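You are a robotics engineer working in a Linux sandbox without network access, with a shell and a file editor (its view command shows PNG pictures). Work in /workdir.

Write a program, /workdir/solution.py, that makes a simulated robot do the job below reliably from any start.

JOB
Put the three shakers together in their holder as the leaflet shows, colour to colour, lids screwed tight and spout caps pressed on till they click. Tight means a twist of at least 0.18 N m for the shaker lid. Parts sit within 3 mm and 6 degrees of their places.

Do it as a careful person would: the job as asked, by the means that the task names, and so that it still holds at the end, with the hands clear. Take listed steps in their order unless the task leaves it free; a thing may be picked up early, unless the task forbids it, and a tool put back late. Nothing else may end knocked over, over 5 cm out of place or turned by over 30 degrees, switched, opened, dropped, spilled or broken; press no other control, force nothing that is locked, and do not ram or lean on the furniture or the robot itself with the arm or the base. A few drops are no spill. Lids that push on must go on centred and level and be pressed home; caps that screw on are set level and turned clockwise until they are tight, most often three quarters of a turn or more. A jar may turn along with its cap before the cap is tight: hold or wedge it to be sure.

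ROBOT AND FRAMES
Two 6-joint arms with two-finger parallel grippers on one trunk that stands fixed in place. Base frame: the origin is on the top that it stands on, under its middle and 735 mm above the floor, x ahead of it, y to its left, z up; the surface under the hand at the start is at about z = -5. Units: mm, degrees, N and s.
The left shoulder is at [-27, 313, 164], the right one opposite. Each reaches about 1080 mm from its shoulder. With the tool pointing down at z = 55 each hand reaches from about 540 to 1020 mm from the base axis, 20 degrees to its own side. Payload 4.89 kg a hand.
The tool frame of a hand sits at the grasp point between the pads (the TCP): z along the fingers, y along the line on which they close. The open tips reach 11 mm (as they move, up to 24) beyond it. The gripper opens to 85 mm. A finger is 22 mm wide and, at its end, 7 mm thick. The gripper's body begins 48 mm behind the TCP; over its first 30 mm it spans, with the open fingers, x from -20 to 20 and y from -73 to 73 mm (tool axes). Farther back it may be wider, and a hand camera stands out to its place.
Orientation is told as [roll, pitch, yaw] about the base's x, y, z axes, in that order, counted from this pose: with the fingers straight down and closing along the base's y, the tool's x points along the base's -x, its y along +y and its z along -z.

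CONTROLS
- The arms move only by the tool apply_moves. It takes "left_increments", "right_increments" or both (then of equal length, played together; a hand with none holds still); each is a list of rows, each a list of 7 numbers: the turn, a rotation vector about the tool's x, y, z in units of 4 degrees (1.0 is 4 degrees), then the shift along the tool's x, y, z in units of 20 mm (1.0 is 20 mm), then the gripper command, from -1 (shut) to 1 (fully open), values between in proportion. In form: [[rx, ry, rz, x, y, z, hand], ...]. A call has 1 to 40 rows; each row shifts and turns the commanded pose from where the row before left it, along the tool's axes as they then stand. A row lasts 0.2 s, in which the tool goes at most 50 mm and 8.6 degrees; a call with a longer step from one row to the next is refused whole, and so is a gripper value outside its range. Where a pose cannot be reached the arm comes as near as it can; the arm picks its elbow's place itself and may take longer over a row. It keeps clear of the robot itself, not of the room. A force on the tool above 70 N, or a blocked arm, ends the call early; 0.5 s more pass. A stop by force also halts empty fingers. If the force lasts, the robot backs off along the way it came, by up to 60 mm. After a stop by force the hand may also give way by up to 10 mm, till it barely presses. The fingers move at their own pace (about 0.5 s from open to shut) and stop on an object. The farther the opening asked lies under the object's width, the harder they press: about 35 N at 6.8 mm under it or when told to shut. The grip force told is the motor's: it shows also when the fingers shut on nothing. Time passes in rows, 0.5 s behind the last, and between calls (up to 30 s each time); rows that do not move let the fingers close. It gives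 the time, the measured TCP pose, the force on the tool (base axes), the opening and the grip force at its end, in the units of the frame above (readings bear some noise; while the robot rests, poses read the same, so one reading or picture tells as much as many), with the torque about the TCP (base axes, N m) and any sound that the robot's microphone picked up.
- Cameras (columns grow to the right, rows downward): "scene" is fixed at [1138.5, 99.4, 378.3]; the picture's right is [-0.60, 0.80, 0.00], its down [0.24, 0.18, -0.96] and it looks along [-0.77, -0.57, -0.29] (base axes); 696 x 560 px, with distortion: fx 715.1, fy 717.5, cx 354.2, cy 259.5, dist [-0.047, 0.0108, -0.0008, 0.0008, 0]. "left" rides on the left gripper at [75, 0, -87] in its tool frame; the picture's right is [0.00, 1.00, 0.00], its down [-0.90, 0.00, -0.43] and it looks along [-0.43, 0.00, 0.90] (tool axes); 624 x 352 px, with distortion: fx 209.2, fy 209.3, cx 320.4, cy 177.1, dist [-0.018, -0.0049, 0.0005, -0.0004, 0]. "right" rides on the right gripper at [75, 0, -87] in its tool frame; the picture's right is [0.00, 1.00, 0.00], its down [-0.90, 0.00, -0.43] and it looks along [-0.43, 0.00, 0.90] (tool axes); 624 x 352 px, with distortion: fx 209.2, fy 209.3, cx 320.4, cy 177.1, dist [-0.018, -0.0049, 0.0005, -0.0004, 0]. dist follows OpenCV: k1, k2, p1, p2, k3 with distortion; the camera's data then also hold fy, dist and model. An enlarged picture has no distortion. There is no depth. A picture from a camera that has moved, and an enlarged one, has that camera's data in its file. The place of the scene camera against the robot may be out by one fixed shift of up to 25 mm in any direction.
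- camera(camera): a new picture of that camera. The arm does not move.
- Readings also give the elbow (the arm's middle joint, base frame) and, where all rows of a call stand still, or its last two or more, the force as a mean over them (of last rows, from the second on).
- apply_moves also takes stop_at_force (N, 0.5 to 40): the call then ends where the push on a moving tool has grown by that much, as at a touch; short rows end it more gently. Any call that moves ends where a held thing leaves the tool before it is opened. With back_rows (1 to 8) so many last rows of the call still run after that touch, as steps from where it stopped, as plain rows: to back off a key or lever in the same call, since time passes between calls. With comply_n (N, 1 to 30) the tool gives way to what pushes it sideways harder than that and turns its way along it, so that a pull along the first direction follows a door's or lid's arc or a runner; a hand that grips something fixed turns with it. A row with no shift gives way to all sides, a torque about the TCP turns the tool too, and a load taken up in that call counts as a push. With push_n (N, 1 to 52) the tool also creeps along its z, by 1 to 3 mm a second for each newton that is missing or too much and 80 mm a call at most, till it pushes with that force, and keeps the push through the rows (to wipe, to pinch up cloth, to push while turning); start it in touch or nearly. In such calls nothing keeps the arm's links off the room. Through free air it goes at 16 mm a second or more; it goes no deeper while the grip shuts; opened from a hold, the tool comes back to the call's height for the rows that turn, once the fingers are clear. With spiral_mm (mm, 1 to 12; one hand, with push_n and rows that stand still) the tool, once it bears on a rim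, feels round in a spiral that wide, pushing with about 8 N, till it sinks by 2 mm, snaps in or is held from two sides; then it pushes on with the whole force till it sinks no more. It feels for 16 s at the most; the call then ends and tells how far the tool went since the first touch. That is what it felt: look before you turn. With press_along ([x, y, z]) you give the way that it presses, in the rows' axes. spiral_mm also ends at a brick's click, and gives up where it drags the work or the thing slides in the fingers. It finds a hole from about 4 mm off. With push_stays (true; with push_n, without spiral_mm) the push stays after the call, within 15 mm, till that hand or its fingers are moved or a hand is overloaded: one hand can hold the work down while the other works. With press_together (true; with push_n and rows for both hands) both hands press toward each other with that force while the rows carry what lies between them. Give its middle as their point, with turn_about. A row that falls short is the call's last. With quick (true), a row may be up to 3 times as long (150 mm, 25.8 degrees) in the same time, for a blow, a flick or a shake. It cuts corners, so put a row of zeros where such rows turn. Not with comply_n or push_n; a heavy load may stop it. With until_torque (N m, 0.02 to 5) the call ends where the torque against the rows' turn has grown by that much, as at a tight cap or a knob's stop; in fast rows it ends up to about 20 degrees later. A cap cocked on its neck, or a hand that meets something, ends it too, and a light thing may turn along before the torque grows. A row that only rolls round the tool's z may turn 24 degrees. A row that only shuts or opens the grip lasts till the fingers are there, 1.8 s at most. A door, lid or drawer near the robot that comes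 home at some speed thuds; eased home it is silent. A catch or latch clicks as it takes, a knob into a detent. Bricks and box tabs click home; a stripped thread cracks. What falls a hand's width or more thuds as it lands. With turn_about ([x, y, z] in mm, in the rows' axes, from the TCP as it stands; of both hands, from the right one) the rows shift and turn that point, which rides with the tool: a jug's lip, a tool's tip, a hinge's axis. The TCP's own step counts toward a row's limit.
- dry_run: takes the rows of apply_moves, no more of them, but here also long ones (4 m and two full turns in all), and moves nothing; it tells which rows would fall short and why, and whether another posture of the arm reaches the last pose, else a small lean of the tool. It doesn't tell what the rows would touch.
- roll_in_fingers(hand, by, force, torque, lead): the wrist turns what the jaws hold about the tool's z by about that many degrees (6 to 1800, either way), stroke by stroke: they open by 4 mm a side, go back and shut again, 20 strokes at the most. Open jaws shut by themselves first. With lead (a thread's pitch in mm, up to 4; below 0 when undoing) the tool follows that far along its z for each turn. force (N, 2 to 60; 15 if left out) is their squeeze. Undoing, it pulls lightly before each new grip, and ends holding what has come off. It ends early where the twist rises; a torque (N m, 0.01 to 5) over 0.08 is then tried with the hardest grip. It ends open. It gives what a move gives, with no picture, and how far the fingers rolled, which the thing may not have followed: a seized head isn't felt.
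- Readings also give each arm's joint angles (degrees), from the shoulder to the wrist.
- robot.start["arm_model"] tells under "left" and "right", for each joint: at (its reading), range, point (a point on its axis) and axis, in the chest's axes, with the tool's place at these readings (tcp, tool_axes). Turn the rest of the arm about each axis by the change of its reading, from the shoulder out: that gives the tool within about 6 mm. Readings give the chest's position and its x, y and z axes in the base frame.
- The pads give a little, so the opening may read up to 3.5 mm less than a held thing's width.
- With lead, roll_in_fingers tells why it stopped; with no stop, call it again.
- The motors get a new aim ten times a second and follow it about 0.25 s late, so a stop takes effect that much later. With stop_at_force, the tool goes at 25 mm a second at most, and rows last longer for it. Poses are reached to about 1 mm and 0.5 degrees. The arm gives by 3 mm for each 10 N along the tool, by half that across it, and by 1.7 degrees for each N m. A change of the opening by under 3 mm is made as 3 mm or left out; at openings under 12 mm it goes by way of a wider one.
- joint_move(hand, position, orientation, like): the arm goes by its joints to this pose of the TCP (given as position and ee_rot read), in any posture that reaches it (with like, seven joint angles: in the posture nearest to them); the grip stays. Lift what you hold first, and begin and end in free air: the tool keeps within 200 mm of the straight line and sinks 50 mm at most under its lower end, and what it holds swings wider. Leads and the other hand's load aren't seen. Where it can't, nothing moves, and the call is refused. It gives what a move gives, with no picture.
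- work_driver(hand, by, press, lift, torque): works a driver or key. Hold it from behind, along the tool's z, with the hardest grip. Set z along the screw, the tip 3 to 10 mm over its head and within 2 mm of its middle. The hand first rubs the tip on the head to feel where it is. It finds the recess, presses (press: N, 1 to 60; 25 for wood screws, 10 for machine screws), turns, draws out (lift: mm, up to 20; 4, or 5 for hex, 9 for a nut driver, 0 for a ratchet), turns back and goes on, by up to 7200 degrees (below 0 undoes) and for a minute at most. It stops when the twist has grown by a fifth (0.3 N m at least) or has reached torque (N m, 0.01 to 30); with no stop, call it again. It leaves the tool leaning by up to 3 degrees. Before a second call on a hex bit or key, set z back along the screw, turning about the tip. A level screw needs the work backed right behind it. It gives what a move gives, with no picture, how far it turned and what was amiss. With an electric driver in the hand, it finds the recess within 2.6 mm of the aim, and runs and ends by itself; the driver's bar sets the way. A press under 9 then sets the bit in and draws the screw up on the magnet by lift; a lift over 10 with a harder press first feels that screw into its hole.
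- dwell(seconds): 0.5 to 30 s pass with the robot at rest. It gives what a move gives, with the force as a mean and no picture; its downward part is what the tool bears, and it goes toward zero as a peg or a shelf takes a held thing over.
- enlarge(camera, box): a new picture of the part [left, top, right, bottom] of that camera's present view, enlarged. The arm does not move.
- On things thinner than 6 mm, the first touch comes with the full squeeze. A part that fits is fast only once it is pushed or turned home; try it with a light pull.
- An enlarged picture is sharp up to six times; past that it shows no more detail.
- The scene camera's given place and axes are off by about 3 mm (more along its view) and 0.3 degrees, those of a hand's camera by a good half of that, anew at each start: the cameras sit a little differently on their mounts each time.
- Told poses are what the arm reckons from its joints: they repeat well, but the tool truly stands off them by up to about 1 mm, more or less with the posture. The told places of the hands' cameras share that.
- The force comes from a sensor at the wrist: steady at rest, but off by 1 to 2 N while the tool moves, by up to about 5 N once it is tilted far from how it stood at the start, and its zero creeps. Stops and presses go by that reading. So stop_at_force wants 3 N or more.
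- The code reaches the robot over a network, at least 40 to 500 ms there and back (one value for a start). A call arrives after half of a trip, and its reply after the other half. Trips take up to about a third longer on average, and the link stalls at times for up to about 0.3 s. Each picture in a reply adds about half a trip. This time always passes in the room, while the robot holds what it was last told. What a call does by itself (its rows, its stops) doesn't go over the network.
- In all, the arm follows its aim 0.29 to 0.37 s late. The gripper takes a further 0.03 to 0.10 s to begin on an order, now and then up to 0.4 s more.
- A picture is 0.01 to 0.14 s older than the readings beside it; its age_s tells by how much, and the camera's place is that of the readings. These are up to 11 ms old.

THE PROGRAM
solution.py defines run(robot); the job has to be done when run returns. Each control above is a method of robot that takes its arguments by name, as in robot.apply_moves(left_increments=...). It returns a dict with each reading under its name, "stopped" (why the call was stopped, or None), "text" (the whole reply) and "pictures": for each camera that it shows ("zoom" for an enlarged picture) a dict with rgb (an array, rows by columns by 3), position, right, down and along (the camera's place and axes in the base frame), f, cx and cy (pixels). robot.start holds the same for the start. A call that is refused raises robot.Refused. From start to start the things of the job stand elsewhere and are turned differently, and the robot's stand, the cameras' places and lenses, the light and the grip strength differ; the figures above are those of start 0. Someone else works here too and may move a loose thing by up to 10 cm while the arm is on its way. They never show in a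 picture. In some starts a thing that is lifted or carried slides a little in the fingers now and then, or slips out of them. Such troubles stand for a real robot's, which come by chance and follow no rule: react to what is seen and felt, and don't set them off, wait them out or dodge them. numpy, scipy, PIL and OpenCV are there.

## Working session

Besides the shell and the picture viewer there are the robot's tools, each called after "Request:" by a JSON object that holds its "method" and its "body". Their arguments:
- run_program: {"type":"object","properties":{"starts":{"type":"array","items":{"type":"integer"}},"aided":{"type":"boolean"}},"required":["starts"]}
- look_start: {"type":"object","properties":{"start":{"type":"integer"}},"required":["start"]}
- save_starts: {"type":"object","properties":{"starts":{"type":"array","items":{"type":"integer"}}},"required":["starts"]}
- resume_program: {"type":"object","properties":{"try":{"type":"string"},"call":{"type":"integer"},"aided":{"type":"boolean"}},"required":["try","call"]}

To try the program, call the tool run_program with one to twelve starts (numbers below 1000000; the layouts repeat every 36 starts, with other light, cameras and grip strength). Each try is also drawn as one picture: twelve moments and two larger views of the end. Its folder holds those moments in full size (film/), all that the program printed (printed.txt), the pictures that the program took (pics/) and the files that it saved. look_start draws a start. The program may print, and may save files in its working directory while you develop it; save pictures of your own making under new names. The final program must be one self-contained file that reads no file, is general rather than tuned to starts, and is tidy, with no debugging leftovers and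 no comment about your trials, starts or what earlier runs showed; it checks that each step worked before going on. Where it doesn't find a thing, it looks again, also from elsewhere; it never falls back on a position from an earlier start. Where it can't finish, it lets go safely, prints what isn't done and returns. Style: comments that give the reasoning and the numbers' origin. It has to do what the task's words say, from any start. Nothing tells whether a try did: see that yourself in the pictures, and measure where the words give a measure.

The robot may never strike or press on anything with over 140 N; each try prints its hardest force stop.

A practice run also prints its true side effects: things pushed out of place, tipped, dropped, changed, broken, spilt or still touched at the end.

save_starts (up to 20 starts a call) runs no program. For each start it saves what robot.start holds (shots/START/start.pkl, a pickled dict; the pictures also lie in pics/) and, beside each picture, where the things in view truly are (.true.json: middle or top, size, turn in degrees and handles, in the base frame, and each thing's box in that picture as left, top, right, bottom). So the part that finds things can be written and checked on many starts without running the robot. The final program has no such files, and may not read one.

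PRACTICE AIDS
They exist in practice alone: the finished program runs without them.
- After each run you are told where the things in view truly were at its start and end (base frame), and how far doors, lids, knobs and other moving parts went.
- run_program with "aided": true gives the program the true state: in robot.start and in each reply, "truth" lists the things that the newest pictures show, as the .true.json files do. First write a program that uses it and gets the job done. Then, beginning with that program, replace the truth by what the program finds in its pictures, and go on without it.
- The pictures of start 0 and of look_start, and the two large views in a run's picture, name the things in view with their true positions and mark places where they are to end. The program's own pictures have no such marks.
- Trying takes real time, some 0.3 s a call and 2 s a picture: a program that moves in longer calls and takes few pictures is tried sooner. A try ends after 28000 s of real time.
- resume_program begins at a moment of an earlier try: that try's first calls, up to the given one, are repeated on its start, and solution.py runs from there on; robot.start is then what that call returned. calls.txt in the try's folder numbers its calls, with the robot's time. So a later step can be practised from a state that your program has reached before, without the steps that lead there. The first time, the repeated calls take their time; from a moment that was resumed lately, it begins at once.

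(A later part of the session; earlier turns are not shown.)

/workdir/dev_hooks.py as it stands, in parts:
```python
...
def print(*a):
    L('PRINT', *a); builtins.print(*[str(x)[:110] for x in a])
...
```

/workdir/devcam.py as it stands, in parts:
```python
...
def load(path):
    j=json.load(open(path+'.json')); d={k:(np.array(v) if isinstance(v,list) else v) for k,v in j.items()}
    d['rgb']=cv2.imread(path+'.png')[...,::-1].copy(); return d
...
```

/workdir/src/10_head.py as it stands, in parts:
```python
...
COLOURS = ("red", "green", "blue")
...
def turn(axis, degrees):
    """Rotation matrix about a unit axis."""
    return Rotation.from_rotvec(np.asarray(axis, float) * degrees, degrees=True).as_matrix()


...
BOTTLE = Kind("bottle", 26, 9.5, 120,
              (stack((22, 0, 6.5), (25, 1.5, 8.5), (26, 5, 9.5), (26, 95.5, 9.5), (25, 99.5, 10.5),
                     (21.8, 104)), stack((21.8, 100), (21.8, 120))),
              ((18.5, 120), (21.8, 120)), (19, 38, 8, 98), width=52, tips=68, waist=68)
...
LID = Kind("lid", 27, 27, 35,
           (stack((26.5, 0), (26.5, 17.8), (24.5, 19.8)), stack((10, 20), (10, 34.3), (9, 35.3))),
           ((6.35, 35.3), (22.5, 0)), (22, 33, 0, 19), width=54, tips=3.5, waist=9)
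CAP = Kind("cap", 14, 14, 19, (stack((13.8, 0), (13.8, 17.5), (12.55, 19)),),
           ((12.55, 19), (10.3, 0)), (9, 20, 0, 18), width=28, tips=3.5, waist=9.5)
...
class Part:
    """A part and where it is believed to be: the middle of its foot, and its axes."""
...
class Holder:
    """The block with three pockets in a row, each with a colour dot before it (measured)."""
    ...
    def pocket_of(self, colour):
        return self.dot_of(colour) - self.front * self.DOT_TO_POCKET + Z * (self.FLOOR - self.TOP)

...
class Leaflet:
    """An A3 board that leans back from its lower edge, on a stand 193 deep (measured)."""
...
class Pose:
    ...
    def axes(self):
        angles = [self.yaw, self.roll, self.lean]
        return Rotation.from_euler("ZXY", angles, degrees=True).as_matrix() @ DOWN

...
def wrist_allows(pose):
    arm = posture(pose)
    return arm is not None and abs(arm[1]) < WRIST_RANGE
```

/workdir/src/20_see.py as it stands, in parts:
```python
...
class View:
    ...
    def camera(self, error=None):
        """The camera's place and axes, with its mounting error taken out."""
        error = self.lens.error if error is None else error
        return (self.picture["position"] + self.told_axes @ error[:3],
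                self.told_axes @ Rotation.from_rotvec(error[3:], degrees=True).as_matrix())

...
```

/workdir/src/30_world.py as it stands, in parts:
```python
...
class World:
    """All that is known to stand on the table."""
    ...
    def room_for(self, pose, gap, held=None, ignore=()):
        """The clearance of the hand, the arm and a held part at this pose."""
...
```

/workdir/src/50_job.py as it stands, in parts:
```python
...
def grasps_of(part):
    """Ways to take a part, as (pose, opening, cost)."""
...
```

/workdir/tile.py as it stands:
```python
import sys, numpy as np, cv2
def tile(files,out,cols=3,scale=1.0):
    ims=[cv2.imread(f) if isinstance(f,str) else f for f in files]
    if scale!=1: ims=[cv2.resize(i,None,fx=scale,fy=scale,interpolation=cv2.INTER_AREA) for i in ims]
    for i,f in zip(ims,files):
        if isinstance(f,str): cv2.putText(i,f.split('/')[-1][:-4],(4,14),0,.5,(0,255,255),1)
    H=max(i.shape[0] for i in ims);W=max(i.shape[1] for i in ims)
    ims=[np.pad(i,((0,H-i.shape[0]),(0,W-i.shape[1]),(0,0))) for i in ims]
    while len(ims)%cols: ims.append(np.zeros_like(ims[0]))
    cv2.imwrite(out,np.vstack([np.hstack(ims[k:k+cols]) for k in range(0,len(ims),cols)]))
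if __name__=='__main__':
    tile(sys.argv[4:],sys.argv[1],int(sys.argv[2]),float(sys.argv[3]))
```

View /tmp/a.png

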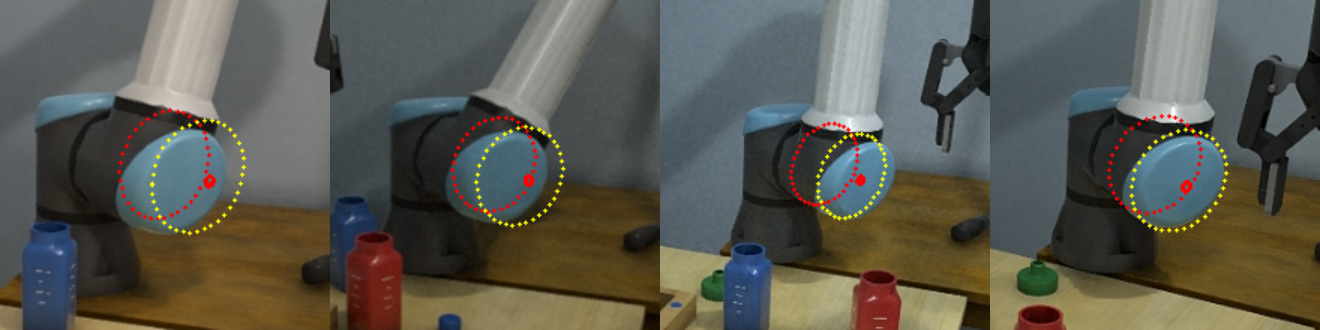

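```bash
cd /workdir && cat > t7.py <<'P'
from devview import *
import sys
def world(dot,lm,lyaw,clutter):
    h=Holder(np.array([*dot,31.]),0.,('blue','green','red'))
    yaw=lyaw+180; axes=turn(Z,yaw)@turn(X,26.8); edge=np.array([*lm,128.])-axes@[0,-1.5,148.5]
    w=World(h,Leaflet(edge,yaw))
    for c in COLOURS:
        f=h.pocket_of(c); w.stacks[c]=[Part(BOTTLE,c,f),Part(LID,c,f+Z*106.7),Part(CAP,c,f+Z*127.5)]
    if clutter: w.clutter=cKDTree(np.load(clutter))
    return w
for name,dot,lm,ly,cap in (('48',(565,-460.6),(507,-713),-178,(554,-562)),('48',(565,-460.6),(507,-713),-178,(612,-563)),('50',(565,-460.6),(589,-730),-169,(659,-555)),('50',(565,-460.6),(589,-730),-169,(505,-559))):
    for cl in (None,sorted(glob.glob(f'runs/018_start{name}/clutter*.npy'),key=lambda f:int(f.split('clutter')[1][:-4]))[0]):
        w=world(dot,lm,ly,cl); p=Part(CAP,'red',np.array([*cap,-5.]))
        r=sorted(((w.room_for(po,op),po.yaw,po.lean,op) for po,op,c in grasps_of(p) if wrist_allows(po)),reverse=True)
        print(name,cap,bool(cl),np.round(r[:3],1).tolist())
import matplotlib
P
python3 t7.py 2>&1 | grep -v matplotlib; python3 - <<'P'
import numpy as np,cv2,glob
ims=[]
for s in (48,50,46,55):
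    f=sorted(glob.glob(f'/workdir/runs/018_start{s}/clutter*.npy'),key=lambda f:int(f.split('clutter')[1][:-4]))
    for g in (f[0],f[-1]):
        c=np.load(g); H=np.zeros((112,170)); i=((c[:,1]+800)/6).round().astype(int); j=((c[:,0]-130)/6).round().astype(int); np.maximum.at(H,(i,j),c[:,2]+25)
        im=cv2.applyColorMap(np.clip(H*1.2,0,255).astype(np.uint8)[::-1],cv2.COLORMAP_TURBO); im=cv2.resize(im,None,fx=2,fy=2,interpolation=0); cv2.putText(im,str(s),(3,14),0,.5,(255,255,255)); ims.append(im)
cv2.imwrite('/tmp/a.png',np.vstack([np.hstack(ims[0::2]),np.hstack(ims[1::2])]))
P
```

```text
48 (554, -562) False [[1.6, -120.0, 32.0, 36.0], [-0.2, 60.0, -18.0, 36.0], [-0.3, -120.0, 32.0, 46.0]]
48 (554, -562) True [[1.6, -120.0, 32.0, 36.0], [-0.2, 60.0, -18.0, 36.0], [-0.3, -120.0, 32.0, 46.0]]
48 (612, -563) False [[1.1, 105.0, -10.0, 46.0], [1.1, 105.0, -10.0, 36.0], [1.1, 75.0, -10.0, 46.0]]
48 (612, -563) True [[1.1, 105.0, -10.0, 46.0], [1.1, 105.0, -10.0, 36.0], [1.1, 75.0, -10.0, 46.0]]
50 (659, -555) False [[-1.1, 75.0, -18.0, 36.0], [-2.0, 75.0, -18.0, 46.0], [-3.7, -105.0, 32.0, 46.0]]
50 (659, -555) True [[-1.1, 75.0, -18.0, 36.0], [-2.0, 75.0, -18.0, 46.0], [-3.7, -105.0, 32.0, 46.0]]
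50 (505, -559) False [[6.6, -90.0, 32.0, 46.0], [6.6, -90.0, 32.0, 36.0], [5.5, 90.0, -18.0, 46.0]]
50 (505, -559) True [[6.6, -90.0, 32.0, 46.0], [6.6, -90.0, 32.0, 36.0], [5.5, 90.0, -18.0, 46.0]]
Traceback (most recent call last):
  File "/workdir/t7.py", line 16, in <module>
```

View /tmp/a.png

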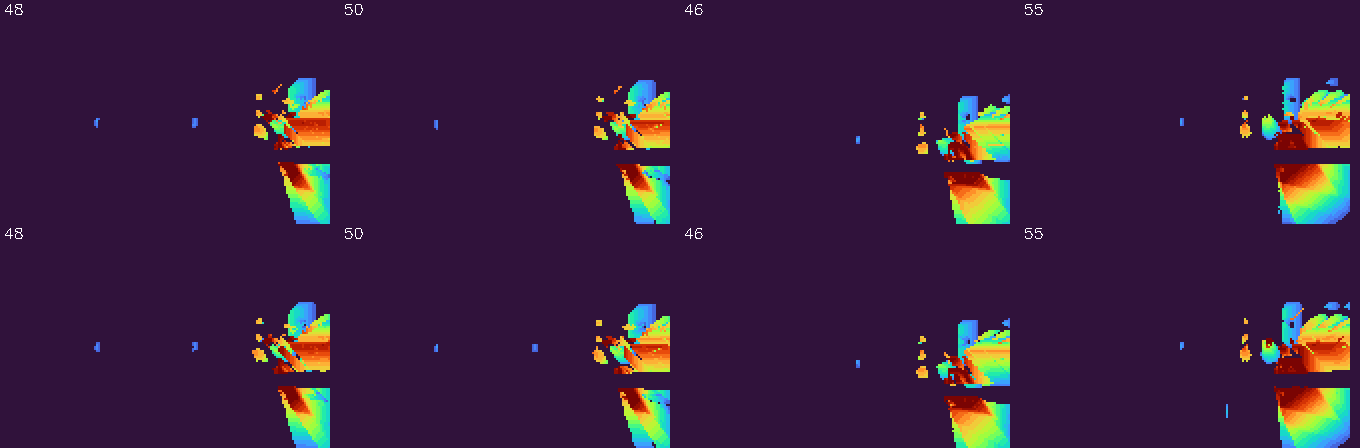

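```bash
cd /workdir && awk '$0 ~ /(19[5-9]|20[0-9])\.[0-9]/' runs/018_start46/calls.txt | head -5 | cut -c1-1800; sed -n 86,100p runs/018_start46/log.txt | cut -c1-170
```

```text
122 195.6 s apply_moves
123 195.7 s enlarge
124 196.0 s dry_run
125 203.4 s apply_moves
126 204.8 s apply_moves
 203.4 SETBACK in place the arm fell short of its aim
 203.4 PRINT Setback: the arm fell short of its aim
 203.4 recover
 205.9     mv 1  [ 609.1 -551.7  204.7] [-179.8    0.1   -0.2] F [0.0, -0.2, -0.6] Tz -0.01 gap 85.3 
 205.9 check_shakers
 210.3   see[44] seen_in_seat red bottle foot [ 602.7 -550.1    0.3] d [-1.3  0.4 -0.7] tilt 0.6 m 0.06
 213.0   see[45] seen_in_seat white cage foot [ 516.2 -551.2  102.9] d [ 0.3  0.1 -0.1] tilt 0.1 m 0.08
 213.0   see[46] seen_in_seat green bottle foot [ 515.7 -555.1    0.3] d [-0.3 -4.5 -0.7] tilt 1.6 m 0.92
 213.0   see[47] seen_in_seat green bottle foot [ 515.9 -551.6    1. ] d [-0.1 -1.   0. ] tilt 0.0 m 0.86
 215.9   see[48] seen_in_seat white cage foot [ 427.9 -551.   103.4] d [ 0.3 -0.3  0.4] tilt 0.1 m 0.07
 215.9   see[49] seen_in_seat blue bottle foot [ 428.9 -556.1   -0.4] d [ 0.9 -5.3 -1.4] tilt 2.3 m 0.93
 215.9   see[50] seen_in_seat blue bottle foot [ 427.8 -550.9    1. ] d [-0.3 -0.2  0. ] tilt 0.0 m 0.86
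 215.9   stacks [[], [True], [True]]
 255.2 survey
 259.3   see[51] <genexpr> white cage foot [ 536.5 -629.3   -5. ] d [1.5 0.7 0. ] tilt 0.0 m 1.00
```

```bash
cd /workdir && sed -n 101,116p runs/018_start46/log.txt | cut -c1-170; ls runs/018_start46/pics | sed -n 100,112p | tr '\n' ' '; ls runs/018_start46/pics | wc -l; sed -n 120,135p runs/018_start46/calls.txt | tr '\n' ';'
```

```text
 259.3   see[52] <genexpr> white cage foot [ 536.5 -629.3   -5. ] d [-1.  -1.8  0. ] tilt 0.0 m 1.00
 259.3 examine bottle red [ 657.5 -560.    55. ]
 274.9   see[55] examine red bottle foot [ 626.7 -559.    57.9] d [0. 0. 0.] tilt 93.0 m 0.99
 274.9   loose 10 clutter 17003
 274.9 pick red bottle
 274.9   chose [ 698.8 -558.3   60.7] [ 0.5 33.6  0. ] 70 room 24.8
 283.1   see[56] measure red bottle foot [ 627.  -559.4   57.9] d [ 0.3 -0.4  0. ] tilt 93.0 m 0.99
 286.4     mv 11 stop_a=6 [ 699.5 -558.9  117.6] [ 0.5 33.4 -0.2] F [0.0, -0.3, -1.3] Tz -0.05 gap 70.5 
 286.4   see[57] measure red bottle foot [ 626.9 -559.5   57.9] d [-0.1 -0.1  0. ] tilt 93.0 m 0.99
 290.0     mv 13 stop_a=6 [ 698.6 -558.5   60.2] [ 0.5 33.4 -0.2] F [0.3, -0.2, -1.2] Tz -0.04 gap 70.5 
 290.0   see[58] measure red bottle foot [ 624.9 -558.8   57.9] d [-2.   0.7  0. ] tilt 93.0 m 0.96
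 293.2     mv 1  [ 697.3 -557.9   60.3] [ 0.6 33.5  0.3] F [0.5, -0.4, -1.4] Tz -0.06 gap 52.0 
 293.2   see[59] measure_held red bottle foot [ 624.7 -558.9   57.9] d [-0.2 -0.1  0. ] tilt 92.8 m 0.98
 293.2 put_down
 293.2   chose [ 526.5 -327.6   72.7] [  0. -40.   0.] 70.0 room 50.6
 293.2   route 16 foot z [46, 55, 49, 48, 47, 45, 41, 13] cpu 0.1
1022_right.png 1024_right.json 1024_right.png 1026_right.json 1026_right.png 1028_zoom.json 1028_zoom.png 1030_zoom.json 1030_zoom.png 1032_zoom.json 1032_zoom.png 1035_zoom.json 1035_zoom.png 716
120 193.5 s apply_moves;121 193.7 s enlarge;122 195.6 s apply_moves;123 195.7 s enlarge;124 196.0 s dry_run;125 203.4 s apply_moves;126 204.8 s apply_moves;127 205.9 s apply_moves;128 210.3 s apply_moves;129 210.4 s enlarge;130 213.0 s apply_moves;131 213.1 s enlarge;132 213.3 s enlarge;133 215.9 s apply_moves;134 216.0 s enlarge;135 216.2 s enlarge;
```

```bash
cd /workdir && cat > solution.py <<'P'
def run(robot):
    print(robot.start["text"][:900])
    robot.camera(camera="right")
    robot.enlarge(camera="scene", box=[100,120,520,460])
P
```

```text
(no output)
```

Request:
{"method": "resume_program", "body": {"try": "018_start46", "call": 125}}

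```text
start 46: the program ran to its end; ended at 204 s after 2 calls; force stops 0; side effects: sh red is still touched; picture: runs/019_start46/film.png
truly, at the start (base frame, mm): shaker bottle middle [316.0, -603.0, 55.0], turned -91.0 degrees; mixing cage middle [786.0, -421.0, 12.0], turned -60.0 degrees; shaker bottle middle [789.0, -642.0, 55.0], turned -89.0 degrees; mixing cage middle [690.0, -409.0, 12.0], turned 18.0 degrees; shaker bottle middle [306.0, -487.0, 55.0], turned -73.0 degrees; mixing cage middle [405.0, -618.0, 12.0], turned 105.0 degrees; shaker lid middle [543.0, -436.0, 13.0], turned 154.0 degrees; spout cap middle [625.0, -324.0, 5.0], turned -17.0 degrees; shaker lid middle [317.0, -342.0, 13.0], turned -50.0 degrees; spout cap middle [715.0, -283.0, 5.0], turned 104.0 degrees; shaker lid middle [734.0, -550.0, 13.0], turned -173.0 degrees; spout cap middle [438.0, -363.0, 5.0], turned 91.0 degrees; leaflet middle [518.0, -764.0, 128.0], turned 178.0 degrees
truly, at the end (base frame, mm): shaker bottle middle [599.0, -550.0, 90.0], turned -90.0 degrees; mixing cage middle [786.0, -421.0, 12.0], turned -60.0 degrees; shaker bottle middle [515.0, -551.0, 61.0], turned -90.0 degrees; mixing cage middle [690.0, -409.0, 12.0], turned 18.0 degrees; shaker bottle middle [427.0, -550.0, 61.0], turned -90.0 degrees; mixing cage middle [536.0, -628.0, 12.0], turned 102.0 degrees; shaker lid middle [543.0, -436.0, 13.0], turned 154.0 degrees; spout cap middle [625.0, -324.0, 5.0], turned -17.0 degrees; shaker lid middle [317.0, -342.0, 13.0], turned -50.0 degrees; spout cap middle [715.0, -283.0, 5.0], turned 104.0 degrees; shaker lid middle [734.0, -550.0, 13.0], turned -173.0 degrees; spout cap middle [438.0, -363.0, 5.0], turned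 91.0 degrees; leaflet middle [518.0, -764.0, 128.0], turned 178.0 degrees; whisk middle [853.0, -575.0, 59.0], turned -180.0 degrees; post sleeve middle [853.0, -525.0, 60.0], turned -180.0 degrees; post sleeve middle [853.0, -475.0, 60.0], turned -180.0 degrees
time: 203.4
left_position: [600.4, 220.2, 380.3]
left_ee_rot: [-0.1, -0.1, 0.1]
left_ft_force: [0.0, 0.5, 0.0]
left_ft_torque: [-0.05, 0.01, -0.01]
left_finger_gap: 85.3
left_gripper_force: 0.2
left_joint angles: [6.9, 9.5, 0.0, 74.8, 84.3, 90.0, 6.9]
left_elbow: [128.9, 405.1, 583.0]
right_position: [608.9, -550.7, 155.1]
right_ee_rot: [0.1, 0.9, 179.9]
right_ft_force: [9.4, 3.7, 42.0]
right_ft_torque: [0.0, 0.21, -0.1]
right_finger_gap: 43.7
right_gripper_force: 38.0
right_joint angles: [-27.3, 13.3, 0.0, 104.5, 118.6, 89.6, 152.8]
right_elbow: [150.2, -459.1, 578.1]
right joints allow a turn about the tool's z of: [20.0, -320.0]
chest position: [-0.1, 0.1, 163.9]
chest axes: [[1.0, 0.0, 0.0008], [0.0, 1.0, -0.0008], [-0.0008, 0.0008, 1.0]]
```

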